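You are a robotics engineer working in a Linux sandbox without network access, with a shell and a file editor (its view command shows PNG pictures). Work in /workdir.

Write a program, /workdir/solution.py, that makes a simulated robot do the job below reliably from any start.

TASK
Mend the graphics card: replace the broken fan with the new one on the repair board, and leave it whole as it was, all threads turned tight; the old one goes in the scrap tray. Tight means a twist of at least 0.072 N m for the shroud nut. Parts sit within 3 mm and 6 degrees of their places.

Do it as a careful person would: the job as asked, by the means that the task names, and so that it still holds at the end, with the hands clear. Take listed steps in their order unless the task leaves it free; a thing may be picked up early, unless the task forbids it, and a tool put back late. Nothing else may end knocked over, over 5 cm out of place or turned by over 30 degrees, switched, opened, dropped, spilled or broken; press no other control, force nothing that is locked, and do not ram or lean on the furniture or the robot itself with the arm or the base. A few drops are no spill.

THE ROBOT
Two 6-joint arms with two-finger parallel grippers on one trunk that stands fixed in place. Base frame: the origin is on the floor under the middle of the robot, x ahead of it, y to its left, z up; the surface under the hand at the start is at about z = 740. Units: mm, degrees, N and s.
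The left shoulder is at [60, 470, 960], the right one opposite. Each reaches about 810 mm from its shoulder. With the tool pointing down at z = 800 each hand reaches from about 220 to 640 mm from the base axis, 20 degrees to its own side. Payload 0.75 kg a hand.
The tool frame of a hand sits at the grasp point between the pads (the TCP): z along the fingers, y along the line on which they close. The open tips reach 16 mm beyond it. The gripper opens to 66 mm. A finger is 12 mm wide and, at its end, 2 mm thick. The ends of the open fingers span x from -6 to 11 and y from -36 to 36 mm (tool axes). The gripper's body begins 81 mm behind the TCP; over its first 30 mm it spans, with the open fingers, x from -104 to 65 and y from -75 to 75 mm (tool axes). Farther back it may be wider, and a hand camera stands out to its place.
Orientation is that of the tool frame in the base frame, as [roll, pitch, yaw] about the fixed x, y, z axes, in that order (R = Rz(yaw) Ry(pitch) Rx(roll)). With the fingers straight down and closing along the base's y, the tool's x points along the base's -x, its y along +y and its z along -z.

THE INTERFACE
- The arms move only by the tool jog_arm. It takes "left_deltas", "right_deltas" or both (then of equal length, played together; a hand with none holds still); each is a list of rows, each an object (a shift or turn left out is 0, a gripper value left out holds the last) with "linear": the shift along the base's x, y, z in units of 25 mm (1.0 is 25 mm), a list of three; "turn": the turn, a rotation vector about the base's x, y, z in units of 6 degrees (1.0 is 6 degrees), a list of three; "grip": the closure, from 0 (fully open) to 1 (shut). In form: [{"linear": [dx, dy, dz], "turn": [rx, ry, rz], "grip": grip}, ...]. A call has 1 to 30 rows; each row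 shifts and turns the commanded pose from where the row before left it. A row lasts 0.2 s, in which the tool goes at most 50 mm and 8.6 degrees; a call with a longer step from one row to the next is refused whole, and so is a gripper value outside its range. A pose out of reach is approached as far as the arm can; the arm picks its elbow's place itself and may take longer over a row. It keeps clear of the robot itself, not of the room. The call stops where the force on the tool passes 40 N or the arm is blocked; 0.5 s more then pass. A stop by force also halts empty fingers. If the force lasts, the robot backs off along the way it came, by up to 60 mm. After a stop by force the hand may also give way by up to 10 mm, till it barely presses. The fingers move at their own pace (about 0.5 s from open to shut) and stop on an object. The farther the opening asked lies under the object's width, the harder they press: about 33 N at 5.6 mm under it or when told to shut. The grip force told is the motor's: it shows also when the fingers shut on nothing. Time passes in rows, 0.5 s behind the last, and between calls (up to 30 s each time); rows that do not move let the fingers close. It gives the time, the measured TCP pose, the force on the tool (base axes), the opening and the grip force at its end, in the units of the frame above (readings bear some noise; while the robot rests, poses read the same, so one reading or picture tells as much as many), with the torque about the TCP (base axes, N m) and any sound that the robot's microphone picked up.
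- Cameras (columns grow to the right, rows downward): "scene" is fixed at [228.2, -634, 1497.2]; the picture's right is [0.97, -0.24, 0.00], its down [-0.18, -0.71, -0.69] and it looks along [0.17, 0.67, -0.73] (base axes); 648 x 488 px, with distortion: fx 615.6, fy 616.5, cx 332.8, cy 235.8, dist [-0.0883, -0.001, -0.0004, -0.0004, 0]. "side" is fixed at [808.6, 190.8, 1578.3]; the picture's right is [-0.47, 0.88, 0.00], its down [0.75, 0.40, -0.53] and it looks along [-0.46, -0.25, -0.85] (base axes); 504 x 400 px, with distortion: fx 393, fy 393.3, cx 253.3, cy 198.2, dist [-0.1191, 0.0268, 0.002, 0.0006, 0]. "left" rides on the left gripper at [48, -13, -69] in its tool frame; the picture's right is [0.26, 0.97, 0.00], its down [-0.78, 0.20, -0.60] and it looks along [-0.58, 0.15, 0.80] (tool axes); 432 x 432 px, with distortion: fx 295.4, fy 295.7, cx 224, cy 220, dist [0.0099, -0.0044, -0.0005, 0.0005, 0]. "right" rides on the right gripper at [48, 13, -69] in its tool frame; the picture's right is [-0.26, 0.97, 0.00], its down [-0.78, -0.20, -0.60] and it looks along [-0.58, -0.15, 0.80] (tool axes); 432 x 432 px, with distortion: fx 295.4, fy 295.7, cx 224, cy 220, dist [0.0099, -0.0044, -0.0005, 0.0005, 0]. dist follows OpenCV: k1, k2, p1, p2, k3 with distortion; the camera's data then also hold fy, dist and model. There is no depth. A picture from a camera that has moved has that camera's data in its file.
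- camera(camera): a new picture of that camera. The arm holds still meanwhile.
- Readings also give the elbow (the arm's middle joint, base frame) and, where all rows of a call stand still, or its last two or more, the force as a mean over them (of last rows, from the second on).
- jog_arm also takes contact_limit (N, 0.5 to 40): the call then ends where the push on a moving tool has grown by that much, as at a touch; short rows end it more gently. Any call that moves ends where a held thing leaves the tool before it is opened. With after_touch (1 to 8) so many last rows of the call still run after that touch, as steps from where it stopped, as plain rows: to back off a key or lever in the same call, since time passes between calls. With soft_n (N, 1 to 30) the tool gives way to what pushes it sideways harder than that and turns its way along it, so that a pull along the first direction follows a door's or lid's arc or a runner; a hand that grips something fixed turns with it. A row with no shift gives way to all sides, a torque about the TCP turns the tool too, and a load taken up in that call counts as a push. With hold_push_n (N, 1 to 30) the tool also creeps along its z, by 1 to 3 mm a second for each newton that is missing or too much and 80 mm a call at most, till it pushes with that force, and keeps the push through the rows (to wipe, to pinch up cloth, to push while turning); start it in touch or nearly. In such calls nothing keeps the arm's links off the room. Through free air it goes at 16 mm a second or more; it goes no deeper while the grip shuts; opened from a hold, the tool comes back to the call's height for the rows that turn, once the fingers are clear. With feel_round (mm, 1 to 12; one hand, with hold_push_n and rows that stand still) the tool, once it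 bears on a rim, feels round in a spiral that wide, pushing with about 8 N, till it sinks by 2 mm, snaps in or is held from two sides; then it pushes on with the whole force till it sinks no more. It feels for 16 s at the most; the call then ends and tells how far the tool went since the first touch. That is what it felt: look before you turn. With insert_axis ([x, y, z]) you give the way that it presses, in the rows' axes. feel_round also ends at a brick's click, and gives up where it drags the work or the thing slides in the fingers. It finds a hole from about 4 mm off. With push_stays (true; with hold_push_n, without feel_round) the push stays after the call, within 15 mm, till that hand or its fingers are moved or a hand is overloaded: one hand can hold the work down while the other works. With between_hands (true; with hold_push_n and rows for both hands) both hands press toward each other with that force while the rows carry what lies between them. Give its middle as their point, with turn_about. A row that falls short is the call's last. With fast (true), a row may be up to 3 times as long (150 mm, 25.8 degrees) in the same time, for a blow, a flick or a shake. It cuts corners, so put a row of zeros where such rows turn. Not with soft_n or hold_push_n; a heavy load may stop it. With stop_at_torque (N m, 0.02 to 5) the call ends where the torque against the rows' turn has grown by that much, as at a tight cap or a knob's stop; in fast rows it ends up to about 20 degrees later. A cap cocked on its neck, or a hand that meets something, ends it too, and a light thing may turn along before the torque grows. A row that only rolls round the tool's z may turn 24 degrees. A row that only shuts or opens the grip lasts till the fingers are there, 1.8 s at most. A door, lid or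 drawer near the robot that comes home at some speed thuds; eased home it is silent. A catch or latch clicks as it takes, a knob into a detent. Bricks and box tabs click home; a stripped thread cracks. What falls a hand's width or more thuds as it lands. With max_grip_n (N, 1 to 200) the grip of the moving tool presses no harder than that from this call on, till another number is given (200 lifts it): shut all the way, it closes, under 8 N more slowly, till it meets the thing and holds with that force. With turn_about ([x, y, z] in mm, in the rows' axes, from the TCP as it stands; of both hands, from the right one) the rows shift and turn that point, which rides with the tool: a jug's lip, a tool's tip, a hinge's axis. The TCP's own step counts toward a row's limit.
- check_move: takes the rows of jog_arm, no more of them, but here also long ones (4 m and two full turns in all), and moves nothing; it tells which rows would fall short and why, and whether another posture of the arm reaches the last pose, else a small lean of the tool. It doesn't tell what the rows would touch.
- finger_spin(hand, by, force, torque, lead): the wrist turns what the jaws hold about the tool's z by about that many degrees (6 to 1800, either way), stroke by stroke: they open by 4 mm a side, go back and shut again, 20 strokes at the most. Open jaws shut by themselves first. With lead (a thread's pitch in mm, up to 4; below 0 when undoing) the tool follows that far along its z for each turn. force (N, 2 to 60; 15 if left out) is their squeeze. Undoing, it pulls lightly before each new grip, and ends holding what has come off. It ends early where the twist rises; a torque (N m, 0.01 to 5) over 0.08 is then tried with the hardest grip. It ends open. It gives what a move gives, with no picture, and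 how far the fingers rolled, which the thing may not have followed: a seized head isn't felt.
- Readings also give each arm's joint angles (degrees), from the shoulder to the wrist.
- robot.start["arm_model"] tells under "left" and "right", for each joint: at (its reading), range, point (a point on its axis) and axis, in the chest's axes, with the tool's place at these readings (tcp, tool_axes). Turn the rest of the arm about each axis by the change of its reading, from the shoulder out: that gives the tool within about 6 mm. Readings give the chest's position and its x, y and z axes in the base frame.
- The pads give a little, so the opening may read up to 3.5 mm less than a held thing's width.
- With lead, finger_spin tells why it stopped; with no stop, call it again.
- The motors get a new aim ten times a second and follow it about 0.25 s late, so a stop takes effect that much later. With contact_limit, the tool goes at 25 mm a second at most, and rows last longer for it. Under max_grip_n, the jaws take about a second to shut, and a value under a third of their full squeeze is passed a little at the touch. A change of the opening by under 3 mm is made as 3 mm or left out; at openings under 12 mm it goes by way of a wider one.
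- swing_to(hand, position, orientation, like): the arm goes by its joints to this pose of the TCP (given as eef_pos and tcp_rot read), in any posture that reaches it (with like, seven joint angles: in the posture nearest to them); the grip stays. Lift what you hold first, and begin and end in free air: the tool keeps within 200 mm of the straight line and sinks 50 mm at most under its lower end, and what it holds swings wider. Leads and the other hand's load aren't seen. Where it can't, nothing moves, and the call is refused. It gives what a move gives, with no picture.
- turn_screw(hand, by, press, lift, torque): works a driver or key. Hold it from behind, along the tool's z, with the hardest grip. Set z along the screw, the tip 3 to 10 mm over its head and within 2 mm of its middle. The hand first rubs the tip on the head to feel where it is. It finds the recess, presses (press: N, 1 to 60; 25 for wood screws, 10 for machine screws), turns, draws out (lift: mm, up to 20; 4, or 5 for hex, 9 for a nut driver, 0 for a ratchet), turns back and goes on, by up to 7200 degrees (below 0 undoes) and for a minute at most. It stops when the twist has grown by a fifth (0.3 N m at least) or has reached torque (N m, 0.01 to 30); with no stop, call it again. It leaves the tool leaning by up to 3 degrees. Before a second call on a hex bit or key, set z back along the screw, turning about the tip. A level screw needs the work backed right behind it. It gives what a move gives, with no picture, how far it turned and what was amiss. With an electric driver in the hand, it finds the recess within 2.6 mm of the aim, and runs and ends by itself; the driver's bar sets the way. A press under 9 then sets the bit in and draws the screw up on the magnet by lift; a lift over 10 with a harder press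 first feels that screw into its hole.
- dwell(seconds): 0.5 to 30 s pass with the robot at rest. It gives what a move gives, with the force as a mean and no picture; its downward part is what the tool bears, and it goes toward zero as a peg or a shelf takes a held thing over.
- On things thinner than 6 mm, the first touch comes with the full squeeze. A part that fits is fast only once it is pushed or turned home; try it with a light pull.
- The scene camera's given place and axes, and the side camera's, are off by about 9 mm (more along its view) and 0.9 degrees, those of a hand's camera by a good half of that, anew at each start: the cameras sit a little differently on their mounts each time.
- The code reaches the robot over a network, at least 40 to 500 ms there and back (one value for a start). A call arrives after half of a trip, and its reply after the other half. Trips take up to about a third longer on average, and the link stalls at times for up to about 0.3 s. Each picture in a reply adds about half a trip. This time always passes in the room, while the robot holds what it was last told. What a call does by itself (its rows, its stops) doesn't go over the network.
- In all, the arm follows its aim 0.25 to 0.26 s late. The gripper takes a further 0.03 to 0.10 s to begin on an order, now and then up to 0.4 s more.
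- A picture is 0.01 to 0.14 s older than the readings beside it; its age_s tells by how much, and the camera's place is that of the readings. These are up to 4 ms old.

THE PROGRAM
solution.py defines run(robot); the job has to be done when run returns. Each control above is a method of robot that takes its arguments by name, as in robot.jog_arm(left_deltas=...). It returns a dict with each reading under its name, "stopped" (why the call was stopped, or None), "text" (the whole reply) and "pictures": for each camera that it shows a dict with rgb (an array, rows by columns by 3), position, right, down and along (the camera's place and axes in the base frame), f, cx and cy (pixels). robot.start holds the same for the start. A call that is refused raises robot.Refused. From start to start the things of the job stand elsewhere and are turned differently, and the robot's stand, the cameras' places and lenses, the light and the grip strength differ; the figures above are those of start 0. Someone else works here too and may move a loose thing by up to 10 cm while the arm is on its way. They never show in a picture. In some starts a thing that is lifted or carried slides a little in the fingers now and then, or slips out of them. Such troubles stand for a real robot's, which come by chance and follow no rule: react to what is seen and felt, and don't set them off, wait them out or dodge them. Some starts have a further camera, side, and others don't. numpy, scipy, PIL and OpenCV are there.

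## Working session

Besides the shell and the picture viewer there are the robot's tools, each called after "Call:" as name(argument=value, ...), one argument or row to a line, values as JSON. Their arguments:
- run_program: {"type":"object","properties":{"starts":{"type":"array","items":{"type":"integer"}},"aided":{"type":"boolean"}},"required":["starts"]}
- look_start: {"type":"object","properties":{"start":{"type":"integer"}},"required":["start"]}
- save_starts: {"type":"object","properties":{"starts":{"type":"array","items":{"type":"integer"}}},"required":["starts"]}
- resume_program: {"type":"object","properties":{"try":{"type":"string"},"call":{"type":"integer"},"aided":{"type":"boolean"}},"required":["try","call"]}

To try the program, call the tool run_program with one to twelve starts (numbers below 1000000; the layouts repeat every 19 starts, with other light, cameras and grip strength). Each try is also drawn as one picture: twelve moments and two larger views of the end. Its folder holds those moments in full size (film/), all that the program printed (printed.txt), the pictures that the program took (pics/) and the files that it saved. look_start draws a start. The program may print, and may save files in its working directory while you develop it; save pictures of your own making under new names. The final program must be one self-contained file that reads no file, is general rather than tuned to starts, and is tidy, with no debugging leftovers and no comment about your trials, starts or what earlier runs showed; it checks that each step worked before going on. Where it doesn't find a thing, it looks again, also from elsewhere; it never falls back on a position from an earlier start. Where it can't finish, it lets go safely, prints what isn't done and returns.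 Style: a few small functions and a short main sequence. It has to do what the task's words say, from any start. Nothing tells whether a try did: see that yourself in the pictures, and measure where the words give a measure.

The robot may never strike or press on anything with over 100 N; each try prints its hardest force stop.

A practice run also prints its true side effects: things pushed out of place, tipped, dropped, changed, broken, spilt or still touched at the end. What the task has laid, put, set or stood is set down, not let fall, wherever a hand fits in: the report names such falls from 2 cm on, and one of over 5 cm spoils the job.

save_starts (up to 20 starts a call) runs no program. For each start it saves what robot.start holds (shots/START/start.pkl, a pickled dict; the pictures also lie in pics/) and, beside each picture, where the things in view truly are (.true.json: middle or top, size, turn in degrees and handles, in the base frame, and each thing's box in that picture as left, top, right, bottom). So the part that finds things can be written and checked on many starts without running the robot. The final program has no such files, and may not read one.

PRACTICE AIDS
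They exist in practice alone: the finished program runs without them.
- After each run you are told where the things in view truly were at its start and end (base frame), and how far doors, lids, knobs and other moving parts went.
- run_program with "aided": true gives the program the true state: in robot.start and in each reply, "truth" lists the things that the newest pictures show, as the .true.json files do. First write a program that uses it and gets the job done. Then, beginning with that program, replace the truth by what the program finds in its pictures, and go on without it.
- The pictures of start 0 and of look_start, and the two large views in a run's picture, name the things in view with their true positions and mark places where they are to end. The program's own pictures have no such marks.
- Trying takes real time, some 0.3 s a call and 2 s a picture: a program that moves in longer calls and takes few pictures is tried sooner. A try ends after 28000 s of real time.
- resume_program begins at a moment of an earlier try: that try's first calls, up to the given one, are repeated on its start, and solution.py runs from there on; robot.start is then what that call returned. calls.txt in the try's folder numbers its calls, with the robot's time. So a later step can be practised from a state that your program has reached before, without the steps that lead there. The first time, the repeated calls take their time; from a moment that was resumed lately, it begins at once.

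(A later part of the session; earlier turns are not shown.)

```bash
cd /workdir && cat dev/core.py
```

```text
import cv2
import numpy as np
from numpy.linalg import inv, norm
from scipy.ndimage import gaussian_filter1d, map_coordinates
from scipy.spatial.transform import Rotation


# ---------------------------------------------------------------- poses

def pose(place=(0, 0, 0), turn=(0, 0, 0)):
    """A 4 x 4 pose from a place and a rotation vector in degrees."""
    T = np.eye(4)
    T[:3, :3] = cv2.Rodrigues(np.radians(np.array(turn, float)))[0]
    T[:3, 3] = place
    return T


def turn_of(R):
    return Rotation.from_matrix(R[:3, :3]).as_rotvec(degrees=True)


def gap(goal, T):
    """The shift and the turn that take pose T to the goal."""
    return np.r_[goal[:3, 3] - T[:3, 3], turn_of(goal[:3, :3] @ T[:3, :3].T)]


def carry(T, points):
    return np.asarray(points, float) @ T[:3, :3].T + T[:3, 3]


def raised(T, height):
    return pose((0, 0, height)) @ T


def flat(place, yaw=0):
    return pose(place, (0, 0, yaw))


def downward(place, yaw=0, lean=0):
    """The tool pointing down; a lean takes the wrist to the camera's side."""
    return flat(place, yaw) @ pose(turn=(0, 180 - lean, 0))


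def heading(T):
    return np.degrees(np.arctan2(-T[0, 1], T[1, 1]))


def between(A, B, share):
    """The pose part way from A to B; the heading never passes through 180."""
    a, b = heading(A), heading(B)
    start, end = flat((0, 0, 0), -a) @ A, flat((0, 0, 0), -b) @ B
    T = flat((0, 0, 0), a + (b - a) * share) @ pose(turn=gap(end, start)[3:] * share) @ start
    T[:3, 3] = A[:3, 3] + (B[:3, 3] - A[:3, 3]) * share
    return T


# ---------------------------------------------------------------- outlines
# An outline has a row for each sample: point, direction along the edge, direction out of the thing.

def line(a, b, out, step=2.5):
    a, b = np.array(a, float), np.array(b, float)
    count = max(2, int(norm(b - a) / step))
    share = (np.arange(count)[:, None] + 0.5) / count
    return np.c_[a + (b - a) * share, np.tile(np.r_[(b - a) / norm(b - a), out], (count, 1))]


def ring(middle, radius, sign=1, count=40):
    angle = np.arange(count) * 2 * np.pi / count
    out = np.c_[np.cos(angle), np.sin(angle), 0 * angle]
    return np.c_[np.array(middle) + radius * out, np.cross((0, 0, 1), out), sign * out]


def rectangle(x, y, z, corner):
    return np.vstack([line((s * x, corner - y, z), (s * x, y - corner, z), (s, 0, 0)) for s in (-1, 1)]
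                     + [line((corner - x, s * y, z), (x - corner, s * y, z), (0, s, 0)) for s in (-1, 1)])


def facing(outline, eye):
    """Which samples have their wall turned to the eye."""
    sight = eye - outline[:, :3]
    return (sight * outline[:, 6:]).sum(1) > 0.03 * norm(sight, axis=1)


def silhouette(outline, eye, depth):
    """The outline of an upright prism: walls that face the eye end at their foot."""
    seen = outline.copy()
    seen[facing(outline, eye), 2] -= depth
    return seen


def finger_outline(width):
    edges = []
    for s in (-1, 1):
        y = s * width / 2
        edges += [line((8.7, y + s * 3.1, 14.2), (15.9, y + s * 17.5, -20), (1, s, 1), 1.5),
                  line((-1.9, y + s * 0.15, 13.4), (-21.2, y + s * 5.5, -40), (-1, -s, 0), 2),
                  line((7, y, 16.1), (0.4, y - s * 0.1, 15.9), (0, 0, 1), 0.8)]
    return [("dark", np.vstack(edges))]


def finger_bodies(width):
    corners = np.array([(8.3, 0, 16), (8.3, 2.4, 16), (-1, 0, 16), (-1, 2.4, 16), (20, 5.5, -40),
                        (20, 26, -40), (-21, 5.5, -40), (-27, 7, -56), (-27, 30, -56), (16, 7, -56)])
    return [(corners + (0, width / 2, 0)) * (1, s, 1) for s in (-1, 1)]


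# ---------------------------------------------------------------- pictures

class Picture:
    """A camera's picture, with the means to fit outlines to its edges."""

    def __init__(self, data):
        self.rgb = data["rgb"]
        self.focal = np.array([data["f"], data.get("fy", data["f"])])
        self.centre = np.array([data["cx"], data["cy"]])
        self.dist = np.array(data.get("dist", np.zeros(5)), float)
        self.given = pose(data["position"], turn_of(np.c_[data["right"], data["down"], data["along"]]))
        self.hidden = np.zeros(self.rgb.shape[:2], np.uint8)
        r, g, b = np.moveaxis(self.rgb.astype(np.float32), 2, 0)
        self.layers = {"red": r - g, "dark": -12 * np.sqrt(np.maximum(np.maximum(r, g), b)),
                       "pale": r, "bright": (r + g + b) / 3}

    def project(self, points):
        """Pixels of points that are given in the camera's frame."""
        k1, k2, p1, p2, k3 = self.dist
        x, y = (points[:, :2] / np.maximum(points[:, 2:], 1)).T
        rr = np.minimum(x * x + y * y, 2)
        radial = 1 + rr * (k1 + rr * (k2 + rr * k3))
        return np.c_[x * radial + 2 * p1 * x * y + p2 * (rr + 2 * x * x),
                     y * radial + 2 * p2 * x * y + p1 * (rr + 2 * y * y)] * self.focal + self.centre

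    def hide(self, view, points):
        hull = cv2.convexHull(self.project(carry(view, points)).clip(-3000, 3000).astype(np.int32))
        cv2.fillConvexPoly(self.hidden, hull, 1)
        cv2.polylines(self.hidden, [hull], True, 1, 6)

    def shows(self, pixels):
        cell = np.round(pixels).astype(int)
        within = cell.clip(4, np.array(self.hidden.shape[::-1]) - 5)
        return (cell == within).all(1) & (self.hidden[within[:, 1], within[:, 0]] == 0)

    def trace(self, view, outline):
        """Pixels and outward normals of an outline."""
        pixels, along, out = (self.project(carry(view, outline[:, :3] + 0.2 * step))
                              for step in (0, outline[:, 3:6], outline[:, 6:]))
        normals = (along - pixels)[:, ::-1] * (1, -1)
        normals *= np.sign((normals * (out - pixels)).sum(1, keepdims=True))
        return pixels, normals / (norm(normals, axis=1, keepdims=True) + 1e-9)

    def edges(self, layer, pixels, normals, reach):
        """How far along each normal the layer falls off; NaN where it doesn't."""
        steps = np.arange(-reach - 2, reach + 2.1, 0.5)
        probes = pixels[:, None] + steps[:, None] * normals[:, None]
        aside = normals[:, None, ::-1] * (1, -1)
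        profile = sum(map_coordinates(self.layers[layer], (probes + k * aside).T[::-1], order=1, mode="nearest")
                      for k in (-1, 0, 1)).T / 3
        fall = -2 * gaussian_filter1d(profile, 1.4, axis=1, order=1)
        before, here, after = fall[:, 3:-5], fall[:, 4:-4], fall[:, 5:-3]
        peaks = here * ((here >= before) & (here >= after) & (here > 4)) * np.exp(-0.5 * (steps[4:-4] / reach) ** 2)
        best = np.arange(len(pixels)), peaks.argmax(1)
        bend = np.minimum(before[best] - 2 * here[best] + after[best], -1e-6)
        offset = steps[4:-4][best[1]] + 0.25 * (before[best] - after[best]) / bend
        return np.where(peaks[best] > 0, offset, np.nan)

    def match(self, view, shape, reach):
        """The visible samples of a shape, with the edge pixels found for them and their normals."""
        found = [np.zeros((0, 7))]
        for layer, outline in shape(inv(view)[:3, 3]):
            pixels, normals = self.trace(view, outline)
            seen = self.shows(pixels)
            if seen.any():
                offset = self.edges(layer, pixels[seen], normals[seen], reach)
                found.append(np.c_[outline[seen, :3], pixels[seen] + offset[:, None] * normals[seen], normals[seen]])
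        return np.vstack(found)

    def miss(self, view, found):
        return ((found[:, 3:5] - self.project(carry(view, found[:, :3]))) * found[:, 5:]).sum(1)


def fit(sights, guess, spread, reach, start=None):
    """Refines parameters, known as guess with covariance spread, until shapes lie on their edges.

    A sight is (picture, view, shape): view(x) is the shape's pose in the camera's frame, and
    shape(eye) gives its outlines. Returns the parameters, their covariance, and for how many
    samples, and what share of those in view, an edge lies within a pixel.
    """
    x, prior = np.array(guess if start is None else start, float), inv(spread)
    for reach in [r for r in (20, 14, 10, 7, 5, 3.5, 2.5, 2) if r <= reach]:
        found = [picture.match(view(x), shape, reach) for picture, view, shape in sights]

        def misses(values):
            return np.concatenate([picture.miss(view(values), f) for (picture, view, _), f in zip(sights, found)])

        miss = misses(x)
        known = np.isfinite(miss)
        slope = np.stack([(miss - misses(x + step))[known] / 0.01 for step in np.eye(len(x)) * 0.01], 1)
        change = np.zeros(len(x))
        for scale in reach / np.array([1, 2, 3, 3.5, 3.5]):
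            weight = (1 + ((miss[known] - slope @ change) / scale) ** 2) ** -2 / (reach / 2) ** 2
            information = slope.T @ (slope * weight[:, None]) + prior
            change = np.linalg.solve(information, slope.T @ (weight * miss[known]) - prior @ (x - guess))
        x = x + change
    hits = int((np.abs(misses(x)) < 1).sum())
    return x, inv(information), hits, hits / max(len(miss), 1)


def best_start(sight, guess, spread, count=600):
    """Of many parameters drawn around the guess, those that put the shape most nearly on edges."""
    picture, view, shape = sight
    draws = np.random.default_rng(0).multivariate_normal(guess, spread, count)
    scores = np.zeros(count)
    for layer, outline in shape(inv(view(guess))[:3, 3]):
        smooth = cv2.GaussianBlur(picture.layers[layer], (0, 0), 3)
        slope = np.dstack(np.gradient(smooth)[::-1])
        for i, x in enumerate(draws):
            pixels, normals = picture.trace(view(x), outline)
            seen = picture.shows(pixels)
            columns, rows = np.round(pixels[seen]).astype(int).T
            scores[i] += (-(slope[rows, columns] * normals[seen]).sum(1)).clip(0, 8).sum()
    return draws[np.argsort(-scores)[:6]]


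def search(sights, guess, spread):
    """A fit from the best of several starts, for a guess that is only rough."""
    fits = [fit(sights, guess, spread, 14, start) for start in best_start(sights[0], guess, spread)]
    return max(fits, key=lambda result: result[2])


# ---------------------------------------------------------------- arms

JOINTS = [0, 1, 3, 4, 5, 6]
FRICTION = np.array([0.13, 0.8, 0.37, 0.14, 0.16, 0.1])   # degrees by which each joint trails its command
SMALLEST = np.array([0.04, 0.08, 0.07, 0.1, 0.1, 0.15])   # degrees below which a joint is left alone
STIFFNESS = np.array([1.0, 2.3, 2.7, 0.6, 1.3, 0.2])      # N m per degree
OFFSETS = np.array([1.2, 0.8, 0.8, 2.5, 2.5, 5.0])        # degrees by which each joint's reading may be off


class Arm:
    """One arm and its camera. Poses are true poses in the card's frame."""

    def __init__(self, robot, side, base):
        self.robot, self.side = robot, side
        model, chest = robot.start["arm_model"][side], np.array(robot.start["chest position"])
        self.at = np.array(model["at"])[JOINTS]
        self.range = np.array(model["range"])[JOINTS]
        self.points = np.array(model["point"])[JOINTS] + chest
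        self.axes = np.array(model["axis"])[JOINTS]
        self.axes /= norm(self.axes, axis=1, keepdims=True)
        self.tcp = pose(model["tcp"] + chest, turn_of(np.array(model["tool_axes"]).T))
        self.errors = np.r_[np.zeros(6), base]
        self.spread = np.diag(np.r_[OFFSETS, 12, 12, 5, 3] ** 2)
        self.friction, self.sag = FRICTION, np.array([0, -1.1, -0.4, 0, 0, 0])
        self.q = np.array(model["at"])[JOINTS]
        self.read(robot.start)
        self.command = self.reading.copy()
        self.mount = inv(self.reading) @ Picture(robot.start["pictures"][side]).given

    def chain(self, q):
        """The tool's pose in the base frame at these joint angles, and its change per degree."""
        T, axes, points = np.eye(4), [], []
        for axis, point, angle in zip(self.axes, self.points, q - self.at):
            axes.append(T[:3, :3] @ axis)
            points.append(carry(T, point))
            joint = pose(point, axis * angle)
            joint[:3, 3] -= joint[:3, :3] @ point
            T = T @ joint
        T = T @ self.tcp
        return T, np.r_[np.radians(np.cross(axes, T[:3, 3] - points)).T, np.transpose(axes)]

    def solve(self, goal, q):
        """The joint angles, near q, for a pose in the base frame."""
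        for _ in range(40):
            T, slope = self.chain(q)
            step = np.linalg.solve(slope.T @ slope + 1e-3 * np.eye(6), slope.T @ gap(goal, T))
            q = (q + step / max(1, np.abs(step).max() / 12)).clip(*self.range.T)
            if np.abs(step).max() < 0.003:
                break
        return q

    def placed(self, errors):
        return flat(errors[6:9], errors[9]) @ self.chain(self.q + errors[:6])[0]

    @property
    def tool(self):
        return self.placed(self.errors)

    def angles_for(self, goal, near):
        offsets = self.errors[:6]
        return self.solve(inv(flat(self.errors[6:9], self.errors[9])) @ goal, near + offsets) - offsets

    def read(self, reply):
        self.reply, before = reply, self.q
        turn = Rotation.from_euler("xyz", reply[self.side + "_tcp_rot"], degrees=True)
        self.reading = pose(reply[self.side + "_eef_pos"], turn.as_rotvec(degrees=True))
        self.q = self.solve(self.reading, np.array(reply[self.side + "_joint angles"])[JOINTS])
        self.width = reply[self.side + "_width"]
        self.spread[:6, :6] += np.diag(np.minimum(0.03 + 0.01 * np.abs(self.q - before), 0.15) ** 2)
        return reply

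    def jog(self, rows, **options):
        for first in range(0, len(rows), 30):
            self.read(self.robot.jog_arm(**{self.side + "_deltas": rows[first:first + 30]}, **options))
            if self.reply["stopped"]:
                self.command = self.reading.copy()
                break
        return self.reply

    def swing(self, goal):
        """A move by the joints, after which the commanded pose is known exactly."""
        self.command = self.chain(self.angles_for(goal, self.q) + self.sag)[0]
        turn = Rotation.from_matrix(self.command[:3, :3]).as_euler("xyz", degrees=True)
        self.read(self.robot.swing_to(hand=self.side, position=list(self.command[:3, 3]), orientation=list(turn)))

    def rows_to(self, q, longest=48):
        """The rows that take the command to these joint angles."""
        goal = self.chain(q)[0]
        step, self.command = gap(goal, self.command), goal
        count = int(max(norm(step[:3]) / longest, norm(step[3:]) / 8.4)) + 1
        return [{"linear": list(step[:3] / 25 / count), "turn": list(step[3:] / 6 / count)} for _ in range(count)]

    def steer(self, goal, step=30, free=True):
        """One straight move, with each joint's command leading it by what its friction takes."""
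        start, q, rows = self.tool, self.q, []
        count = int(max(norm(gap(goal, start)[:3]) / step, abs(heading(goal) - heading(start)) / 7.5,
                        norm(goal[:3, 2] - start[:3, 2]) * 10)) + 1
        for i in range(1, count + 1):
            onward = self.angles_for(between(start, goal, i / count), q)
            way = np.clip((onward - q) * count / SMALLEST, -1, 1)
            if i == 1:
                rows += self.rows_to(q + self.sag + 0.7 * way * self.friction)
            q = onward
            rows += self.rows_to(q + self.sag + way * self.friction)
        self.jog(rows)
        if free and not self.reply["stopped"]:
            short = (q - self.q).clip(-1, 1) * (np.abs(way) == 1)
            self.sag += short * (0.7 if count > 3 else 0.35)
            self.friction = (self.friction + 0.12 * short * way).clip(0.6 * FRICTION, 1.6 * FRICTION)

    def go(self, goal, within=0.7, step=30):
        for _ in range(8):
            self.steer(goal, step)
            miss = gap(goal, self.tool)
            if max(norm(miss[:2]), abs(miss[2]) / 2, norm(miss[3:])) < within or self.reply["stopped"]:
                break
        return miss

    def lean_on(self, force):
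        """Rows that leave the joints where they are, pressing down with this force (pulling, below 0)."""
        torque = np.degrees(self.chain(self.q)[1][2]) / 1000 * -force
        return self.rows_to(self.q + self.sag + torque / STIFFNESS, 3)

    def roll(self, angle, step=23.5, **options):
        """Rolls round the tool's axis; above 0 is clockwise as seen from the wrist."""
        count, before = int(abs(angle) / step) + 1, self.q[5]
        rows = [{"turn": list(self.command[:3, 2] * angle / 6 / count)}] * count
        self.command = self.command @ pose(turn=(0, 0, angle))
        self.jog(rows, **options)
        return abs(self.q[5] - before)

    def open(self, width, **options):
        return self.jog([{"grip": float(np.clip(1 - width / 66, 0, 1))}], **options)

    def picture(self):
        picture = Picture(self.robot.camera(camera=self.side)["pictures"][self.side])
        for body in finger_bodies(self.width):
            picture.hide(inv(self.mount), body)
        return picture

    def calibrate(self):
        """Finds how the camera sits on its mount, from the fingers at two openings."""
        sights, given = [], self.mount
        for width in (38, 66):
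            self.open(width)
            outline = finger_outline(self.width)
            picture = Picture(self.robot.camera(camera=self.side)["pictures"][self.side])
            sights.insert(0, (picture, lambda x: inv(given @ pose(x[:3], x[3:])), lambda eye, o=outline: o))
        x, _, hits, share = search(sights, np.zeros(6), np.diag([3.5] * 3 + [0.5] * 3) ** 2)
        self.mount = given @ pose(x[:3], x[3:])
        return share

    def locate(self, picture, shape, rough=False):
        """Corrects the arm's errors from a picture of a shape that is fixed in the card's frame."""
        sights = [(picture, lambda x: inv(self.placed(x) @ self.mount), shape)]
        result = search(sights, self.errors, self.spread) if rough else fit(sights, self.errors, self.spread, 7)
        self.errors, self.spread = result[:2]
        return result[2:]
```

```bash
cd /workdir && cat dev/exp1.py && cat dev/dbg.py && cat dev/mont.py && ls runs/013_start9 | head -80
```

```text
def shroud_shape(eye):
    o=np.vstack([rectangle(29.05,78.1,41,4)]+[ring((0,s*31,41),22.85,-1) for s in (-1,1)])
    return [("red",o[~facing(o,eye)])]
def run(robot):
    C=np.array([t['centre'] for t in robot.start['truth'] if t['name']=='fan shroud'][0]);C[2]=748
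    L,R=[Arm(robot,s,np.r_[-C,0]) for s in ('left','right')]
    R.swing(downward((-30,-250,200)))
    for A,sg in ((L,1),(R,-1)):
        A.swing(downward((-30,sg*150,150))); m=A.mount; print('calib',A.calibrate(),gap(A.mount,m))
        A.go(downward((0,sg*40,150)),5); A.locate(A.picture(),shroud_shape,True)
        A.go(downward((0,sg*69,110),-90*sg),2); A.locate(A.picture(),shroud_shape)
        A.open(28)
        A.go(downward((0,sg*69,85),-90*sg),1); A.locate(A.picture(),shroud_shape)
        A.go(downward((0,sg*69,63),-90*sg),1,step=4); A.locate(A.picture(),shroud_shape)
        for k in range(7):
            A.open(28); A.jog(A.lean_on(0)); A.roll(sg*A.q[5]+165); h=heading(A.tool)
            A.go(downward((0,sg*69,63+0.7*k),h),0.9)
            A.open(0,max_grip_n=20)
            if not 11<A.width<18: return
            A.jog(A.lean_on(-1.5))
            A.roll(-330)
        st(A,'turned'); A.go(raised(A.tool,16),2,3); st(A,'off')
        A.go(downward((0,sg*69,85),-90*sg),2); A.locate(A.picture(),shroud_shape)
        A.go(downward((0,sg*100,85),-90*sg),2); A.picture()
        A.go(downward((0,sg*130,75),-90*sg),2); A.picture()
        A.go(downward((0,sg*130,26),-90*sg),1,8); A.picture(); st(A,'above')
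        A.steer(downward((0,sg*130,19),-90*sg),2,False); st(A,'down')
        A.open(28); st(A,'open'); A.picture()
        A.go(downward((0,sg*130,60),-90*sg),3,8); A.picture(); st(A,'left')
        A.go(downward((-30,sg*250,200)),5)
    checkpoint('nuts off')
    A=L;sg=1
    A.open(66)
    A.go(downward((0,0,90),-90),2); A.locate(A.picture(),shroud_shape)
    A.go(downward((0,0,65),-90),1); A.locate(A.picture(),shroud_shape)
    A.go(downward((0,0,47),-90),step=4); A.locate(A.picture(),shroud_shape)
    A.open(0,max_grip_n=20); st(A,'grip','fan shroud'); A.picture()
    if A.width<54: return
    A.go(downward((0,0,72),-90),1.5,step=2); A.picture(); st(A,'up','fan shroud')
    A.go(downward((0,0,85),-90),2,step=4); A.picture()
    A.go(downward((90,0,85),-90),2); A.picture()
    A.go(downward((90,0,23),-90),1,step=8); st(A,'above','fan shroud')
    A.steer(downward((90,0,16),-90),2,False); st(A,'down','fan shroud')
    A.open(66)
    A.go(downward((90,0,70),-90),2,step=6); A.picture(); st(A,'left','fan shroud')
    checkpoint('shroud off')
    for p,y in (((0,69,110),-90),((0,31,110),-90),((0,31,70),0),((0,0,110),0),((0,69,80),0),((0,31,70),80),((0,31,62),-90)):
        A.go(downward(p,y),2); A.picture()
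    checkpoint('over fan')


# ======================= DEV ONLY
import pickle, time, traceback, copy
np.set_printoptions(precision=2, suppress=True, linewidth=200)
LOG = []; STATE = []; GOS = []; SNAP = {}; ARMS = {}
VERBOSE = globals().get('VERBOSE', False)
class Proxy:
    def __init__(s, robot):
        s._r = robot; s.start = robot.start; s.Refused = robot.Refused; s.n = 0; s.last = robot.start; LOG.append(('start', {}, robot.start))
    def __getattr__(s, name):
        def f(**k):
            r = getattr(s._r, name)(**k); s.n += 1; LOG.append((name, k, r)); s.last = r
            extra = [l[:160] for l in r['text'].split('\n') if not l.startswith(('time', 'left_', 'right_', 'chest', 'taken', 'left joints allow', 'right joints allow', 'stops so far'))]
            if extra and name != 'check_move': print('  #', s.n, name, {a: b for a, b in k.items() if 'deltas' not in a}, extra)
            return r
        return f
_init = Arm.__init__
def init(s, *a, **k):
    _init(s, *a, **k); ARMS[s.side] = s
Arm.__init__ = init
def checkpoint(name, extra=None):
    r = ARMS['left'].robot
    SNAP[name] = (r.n, r.start, {k: copy.deepcopy({a: b for a, b in A.__dict__.items() if a != 'robot'}) for k, A in ARMS.items()}, copy.deepcopy(extra))
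    print('CHECKPOINT', name, '#', r.n, 't', ARMS['left'].reply.get('time'), ARMS['right'].reply.get('time'))
    pickle.dump(SNAP, open('snap.pkl', 'wb'))
def restore(robot, run, name):
    n, start, arms, extra = pickle.load(open('/workdir/runs/%s/snap.pkl' % run, 'rb'))[name]
    robot.n = n; robot.start = start; LOG[0] = ('start', {}, start); LOG.extend([('old', {}, {})] * n)
    for k, d in arms.items():
        A = ARMS[k] = Arm.__new__(Arm); A.__dict__.update(d); A.robot = robot
    return ARMS['left'], ARMS['right'], extra
def tr(name):
    return [(t['centre'], t['yaw'], t['tilt']) for t in ARMS['left'].robot.last.get('truth', []) if t['name'] == name]
def st(A, tag, name='shroud nut'):
    print(tag, '#', A.robot.n, A.tool[:3, 3], 'q7 %.1f' % A.q[5], 'w', A.width, 'F', A.reply[A.side + '_ft_force'], A.reply[A.side + '_wrist_torque'][2], tr(name))
_go = Arm.go
def go(s, goal, *a, **k):
    n = s.robot.n; r = _go(s, goal, *a, **k)
    if VERBOSE: print('  go', s.side, goal[:3, 3], 'calls', s.robot.n - n, 'miss', gap(goal, s.tool), '#', s.robot.n)
    GOS.append((s.robot.n - n, a, k, gap(goal, s.tool))); return r
Arm.go = go
_pic = Arm.picture
def pic(s, *a, **k):
    p = _pic(s, *a, **k); p.n = s.robot.n
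    cv2.imwrite('n%03d.png' % p.n, p.rgb[:, :, ::-1])
    STATE.append(dict(n=p.n, side=s.side, q=s.q.copy(), errors=s.errors.copy(), spread=s.spread.copy(), mount=s.mount.copy(), tool=s.tool, width=s.width)); return p
Arm.picture = pic
_loc = Arm.locate
def loc(s, p, *a, **k):
    T = s.tool; r = _loc(s, p, *a, **k)
    print('  locate', s.side, '#', s.robot.n, np.array(r), 'jump', gap(s.tool, T)); STATE[-1]['located'] = s.tool; return r
Arm.locate = loc
_run = run
def run(robot):
    t = time.time(); c = time.process_time()
    try: _run(Proxy(robot))
    except Exception: print(traceback.format_exc())
    print('real %.0f cpu %.1f' % (time.time() - t, time.process_time() - c))
    pickle.dump((LOG, STATE), open('log.pkl', 'wb')); pickle.dump(GOS, open('gos.pkl', 'wb'))
import sys,glob
from PIL import Image, ImageDraw
def mont(files,out,cols=3,scale=1.5):
    ims=[Image.open(f).convert('RGB') for f in files]
    w=int(max(i.size[0] for i in ims)*scale);h=int(max(i.size[1] for i in ims)*scale)
    W=Image.new('RGB',(w*cols,h*((len(ims)+cols-1)//cols)))
    for i,(im,f) in enumerate(zip(ims,files)):
        im=im.resize((int(im.size[0]*scale),int(im.size[1]*scale)),Image.BICUBIC)
        ImageDraw.Draw(im).text((3,3),f.split('/')[-1],fill=(255,0,255))
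        W.paste(im,((i%cols)*w,(i//cols)*h))
    W.save(out)
if __name__=='__main__':
    mont(sys.argv[4:],sys.argv[1],int(sys.argv[2]),float(sys.argv[3]))
calls.txt
film
film.png
gos.pkl
log.pkl
n008.png
n010.png
n014.png
n016.png
n074.png
n076.png
n078.png
n082.png
n085.png
n087.png
n095.png
n098.png
n101.png
n103.png
n177.png
n186.png
n195.png
n204.png
n207.png
n216.png
n229.png
n236.png
n240.png
n242.png
n244.png
n246.png
n251.png
n263.png
n266.png
n269.png
n273.png
n276.png
n278.png
n281.png
n283.png
pics
printed.txt
snap.pkl
solution.py
```

```bash
cd /workdir && R=runs/013_start9; python3 dev/mont.py a.png 3 1.5 $R/n266.png $R/n269.png $R/n273.png $R/n276.png $R/n278.png $R/n283.png; python3 dev/mont.py b.png 3 1.5 $R/n082.png $R/n087.png $R/n098.png $R/n101.png $R/n246.png $R/n263.png; cat $R/printed.txt | cut -c1-220 | head -90
```

```text
calib 0.9790794979079498 [ 3.67  2.8  -2.5  -0.13  0.4   0.25]
  locate left # 8 [106.     0.95] jump [ 2.42  3.75  2.7  -0.26  2.59  1.31]
  locate left # 10 [168.     0.97] jump [-0.93  1.29 -0.81 -0.09  0.07 -0.05]
  locate left # 14 [103.     0.95] jump [-0.29 -0.43  0.    0.02 -0.12 -0.07]
  locate left # 16 [95.   0.9] jump [0.39 0.01 0.08 0.04 0.1  0.02]
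turned # 71 [ 0.68 68.1  68.14] q7 165.6 w 14.4 F [-3.0, 4.1, -1.2] -0.06 [([344.0, 90.0, 804.0], 65.0, 1), ([343.0, -47.0, 799.0], -90.0, 0)]
off # 72 [ 1.63 66.74 85.22] q7 165.8 w 14.4 F [-0.8, -0.5, -5.7] 0.0 [([345.0, 89.0, 821.0], 65.0, 1), ([343.0, -47.0, 799.0], -90.0, 0)]
  locate left # 74 [65.    0.93] jump [-0.48  0.14 -0.28  0.06  0.04  0.12]
above # 82 [  0.05 130.26  25.13] q7 -41.3 w 14.4 F [4.5, -5.8, -3.9] 0.03 [([344.0, 153.0, 761.0], -137.0, 0), ([343.0, -47.0, 799.0], -90.0, 0)]
down # 83 [  1.75 128.43  23.19] q7 -40.8 w 14.4 F [-3.2, 3.2, 2.5] 0.05 [([345.0, 151.0, 759.0], -136.0, 1), ([343.0, -47.0, 799.0], -90.0, 0)]
open # 84 [  1.75 128.43  23.19] q7 -40.7 w 27.7 F [-3.2, 5.2, 2.5] -0.03 [([346.0, 151.0, 758.0], -136.0, 0), ([343.0, -47.0, 799.0], -90.0, 0)]
left # 87 [  1.02 128.68  63.74] q7 -40.9 w 27.7 F [0.5, -0.3, -6.1] -0.05 [([346.0, 151.0, 758.0], -136.0, 0), ([343.0, -47.0, 799.0], -90.0, 0)]
calib 0.9831223628691983 [-0.56 -3.57 -4.21 -0.61  0.2   0.03]
  locate right # 95 [109.     0.94] jump [ 0.39  7.36  0.08  0.35 -2.02 -0.3 ]
  locate right # 98 [170.     0.98] jump [-2.08 -0.1  -0.61 -0.44 -0.61  0.19]
  locate right # 101 [104.     0.96] jump [ 0.15  0.22  0.07 -0.02 -0.04 -0.03]
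  locate right # 103 [100.     0.94] jump [-0.31 -0.08 -0.12 -0.08 -0.09  0.03]
turned # 166 [ -0.59 -68.75  66.48] q7 -165.9 w 14.4 F [2.4, 4.1, -0.4] 0.03 [([346.0, 151.0, 758.0], -136.0, 0), ([344.0, -47.0, 803.0], 53.0, 1)]
off # 167 [ -0.05 -68.14  83.54] q7 -166.2 w 14.4 F [0.2, 1.5, -5.6] 0.03 [([346.0, 151.0, 758.0], -136.0, 0), ([344.0, -46.0, 821.0], 54.0, 1)]
  # 168 jog_arm {} ['right hand out of reach, approached as far as the arm can: row 13 (row 13: joint 6 at its end (1 is at the shoulder); short by 3.0 mm and 1.0 degrees)']
  locate right # 177 [64.    0.91] jump [ 0.15 -0.11 -0.39  0.02  0.03 -0.26]
above # 204 [   0.36 -130.52   25.21] q7 -56.2 w 14.4 F [2.0, 2.6, -4.0] 0.07 [([346.0, 151.0, 758.0], -136.0, 0), ([344.0, -110.0, 763.0], -61.0, 1)]
down # 205 [  -0.18 -129.64   20.74] q7 -55.7 w 14.4 F [-6.1, -8.0, 6.7] 0.04 [([346.0, 151.0, 758.0], -136.0, 0), ([343.0, -110.0, 758.0], -61.0, 1)]
open # 206 [  -0.47 -129.86   20.73] q7 -55.7 w 27.7 F [-1.3, -1.9, -0.1] 0.04 [([346.0, 151.0, 758.0], -136.0, 0), ([343.0, -110.0, 758.0], -61.0, 0)]
left # 216 [  -0.27 -130.74   59.16] q7 -53.2 w 27.7 F [-3.9, -2.7, -2.8] 0.07 [([346.0, 151.0, 758.0], -136.0, 0), ([343.0, -110.0, 758.0], -61.0, 0)]
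CHECKPOINT nuts off # 224 t 147.5 393.5
  locate left # 229 [139.   1.] jump [ 0.27 -0.13 -0.03  0.    0.01 -0.51]
  locate left # 236 [140.     0.99] jump [-0.06  0.15  0.17 -0.02 -0.04  0.02]
  locate left # 240 [131.     0.98] jump [ 0.17 -0.05  0.04 -0.   -0.02 -0.02]
grip # 241 [ 0.69 -0.6  46.28] q7 -30.9 w 57.4 F [-7.0, 10.0, 1.2] 0.0 [([343.0, 22.0, 783.0], -90.0, 0)]
up # 244 [ 1.01 -0.54 71.15] q7 -31.2 w 57.4 F [1.9, -2.3, -5.6] -0.06 [([344.0, 22.0, 807.0], -90.0, 0)]
above # 259 [89.39  1.03 20.66] q7 -38.7 w 57.4 F [11.9, -16.0, -5.2] 0.03 [([432.0, 22.0, 757.0], -90.0, 0)]
down # 260 [90.57 -0.3  18.6 ] q7 -38.7 w 57.4 F [-3.9, 4.2, 4.8] 0.01 [([433.0, 20.0, 755.0], -90.0, 0)]
left # 263 [89.58  0.5  70.52] q7 -38.6 w 66.1 F [0.0, 0.8, -3.8] 0.01 [([433.0, 20.0, 754.0], -90.0, 0)]
CHECKPOINT shroud off # 263 t 443.0 393.5
CHECKPOINT over fan # 283 t 471.7 393.5
real 533 cpu 4.2
```

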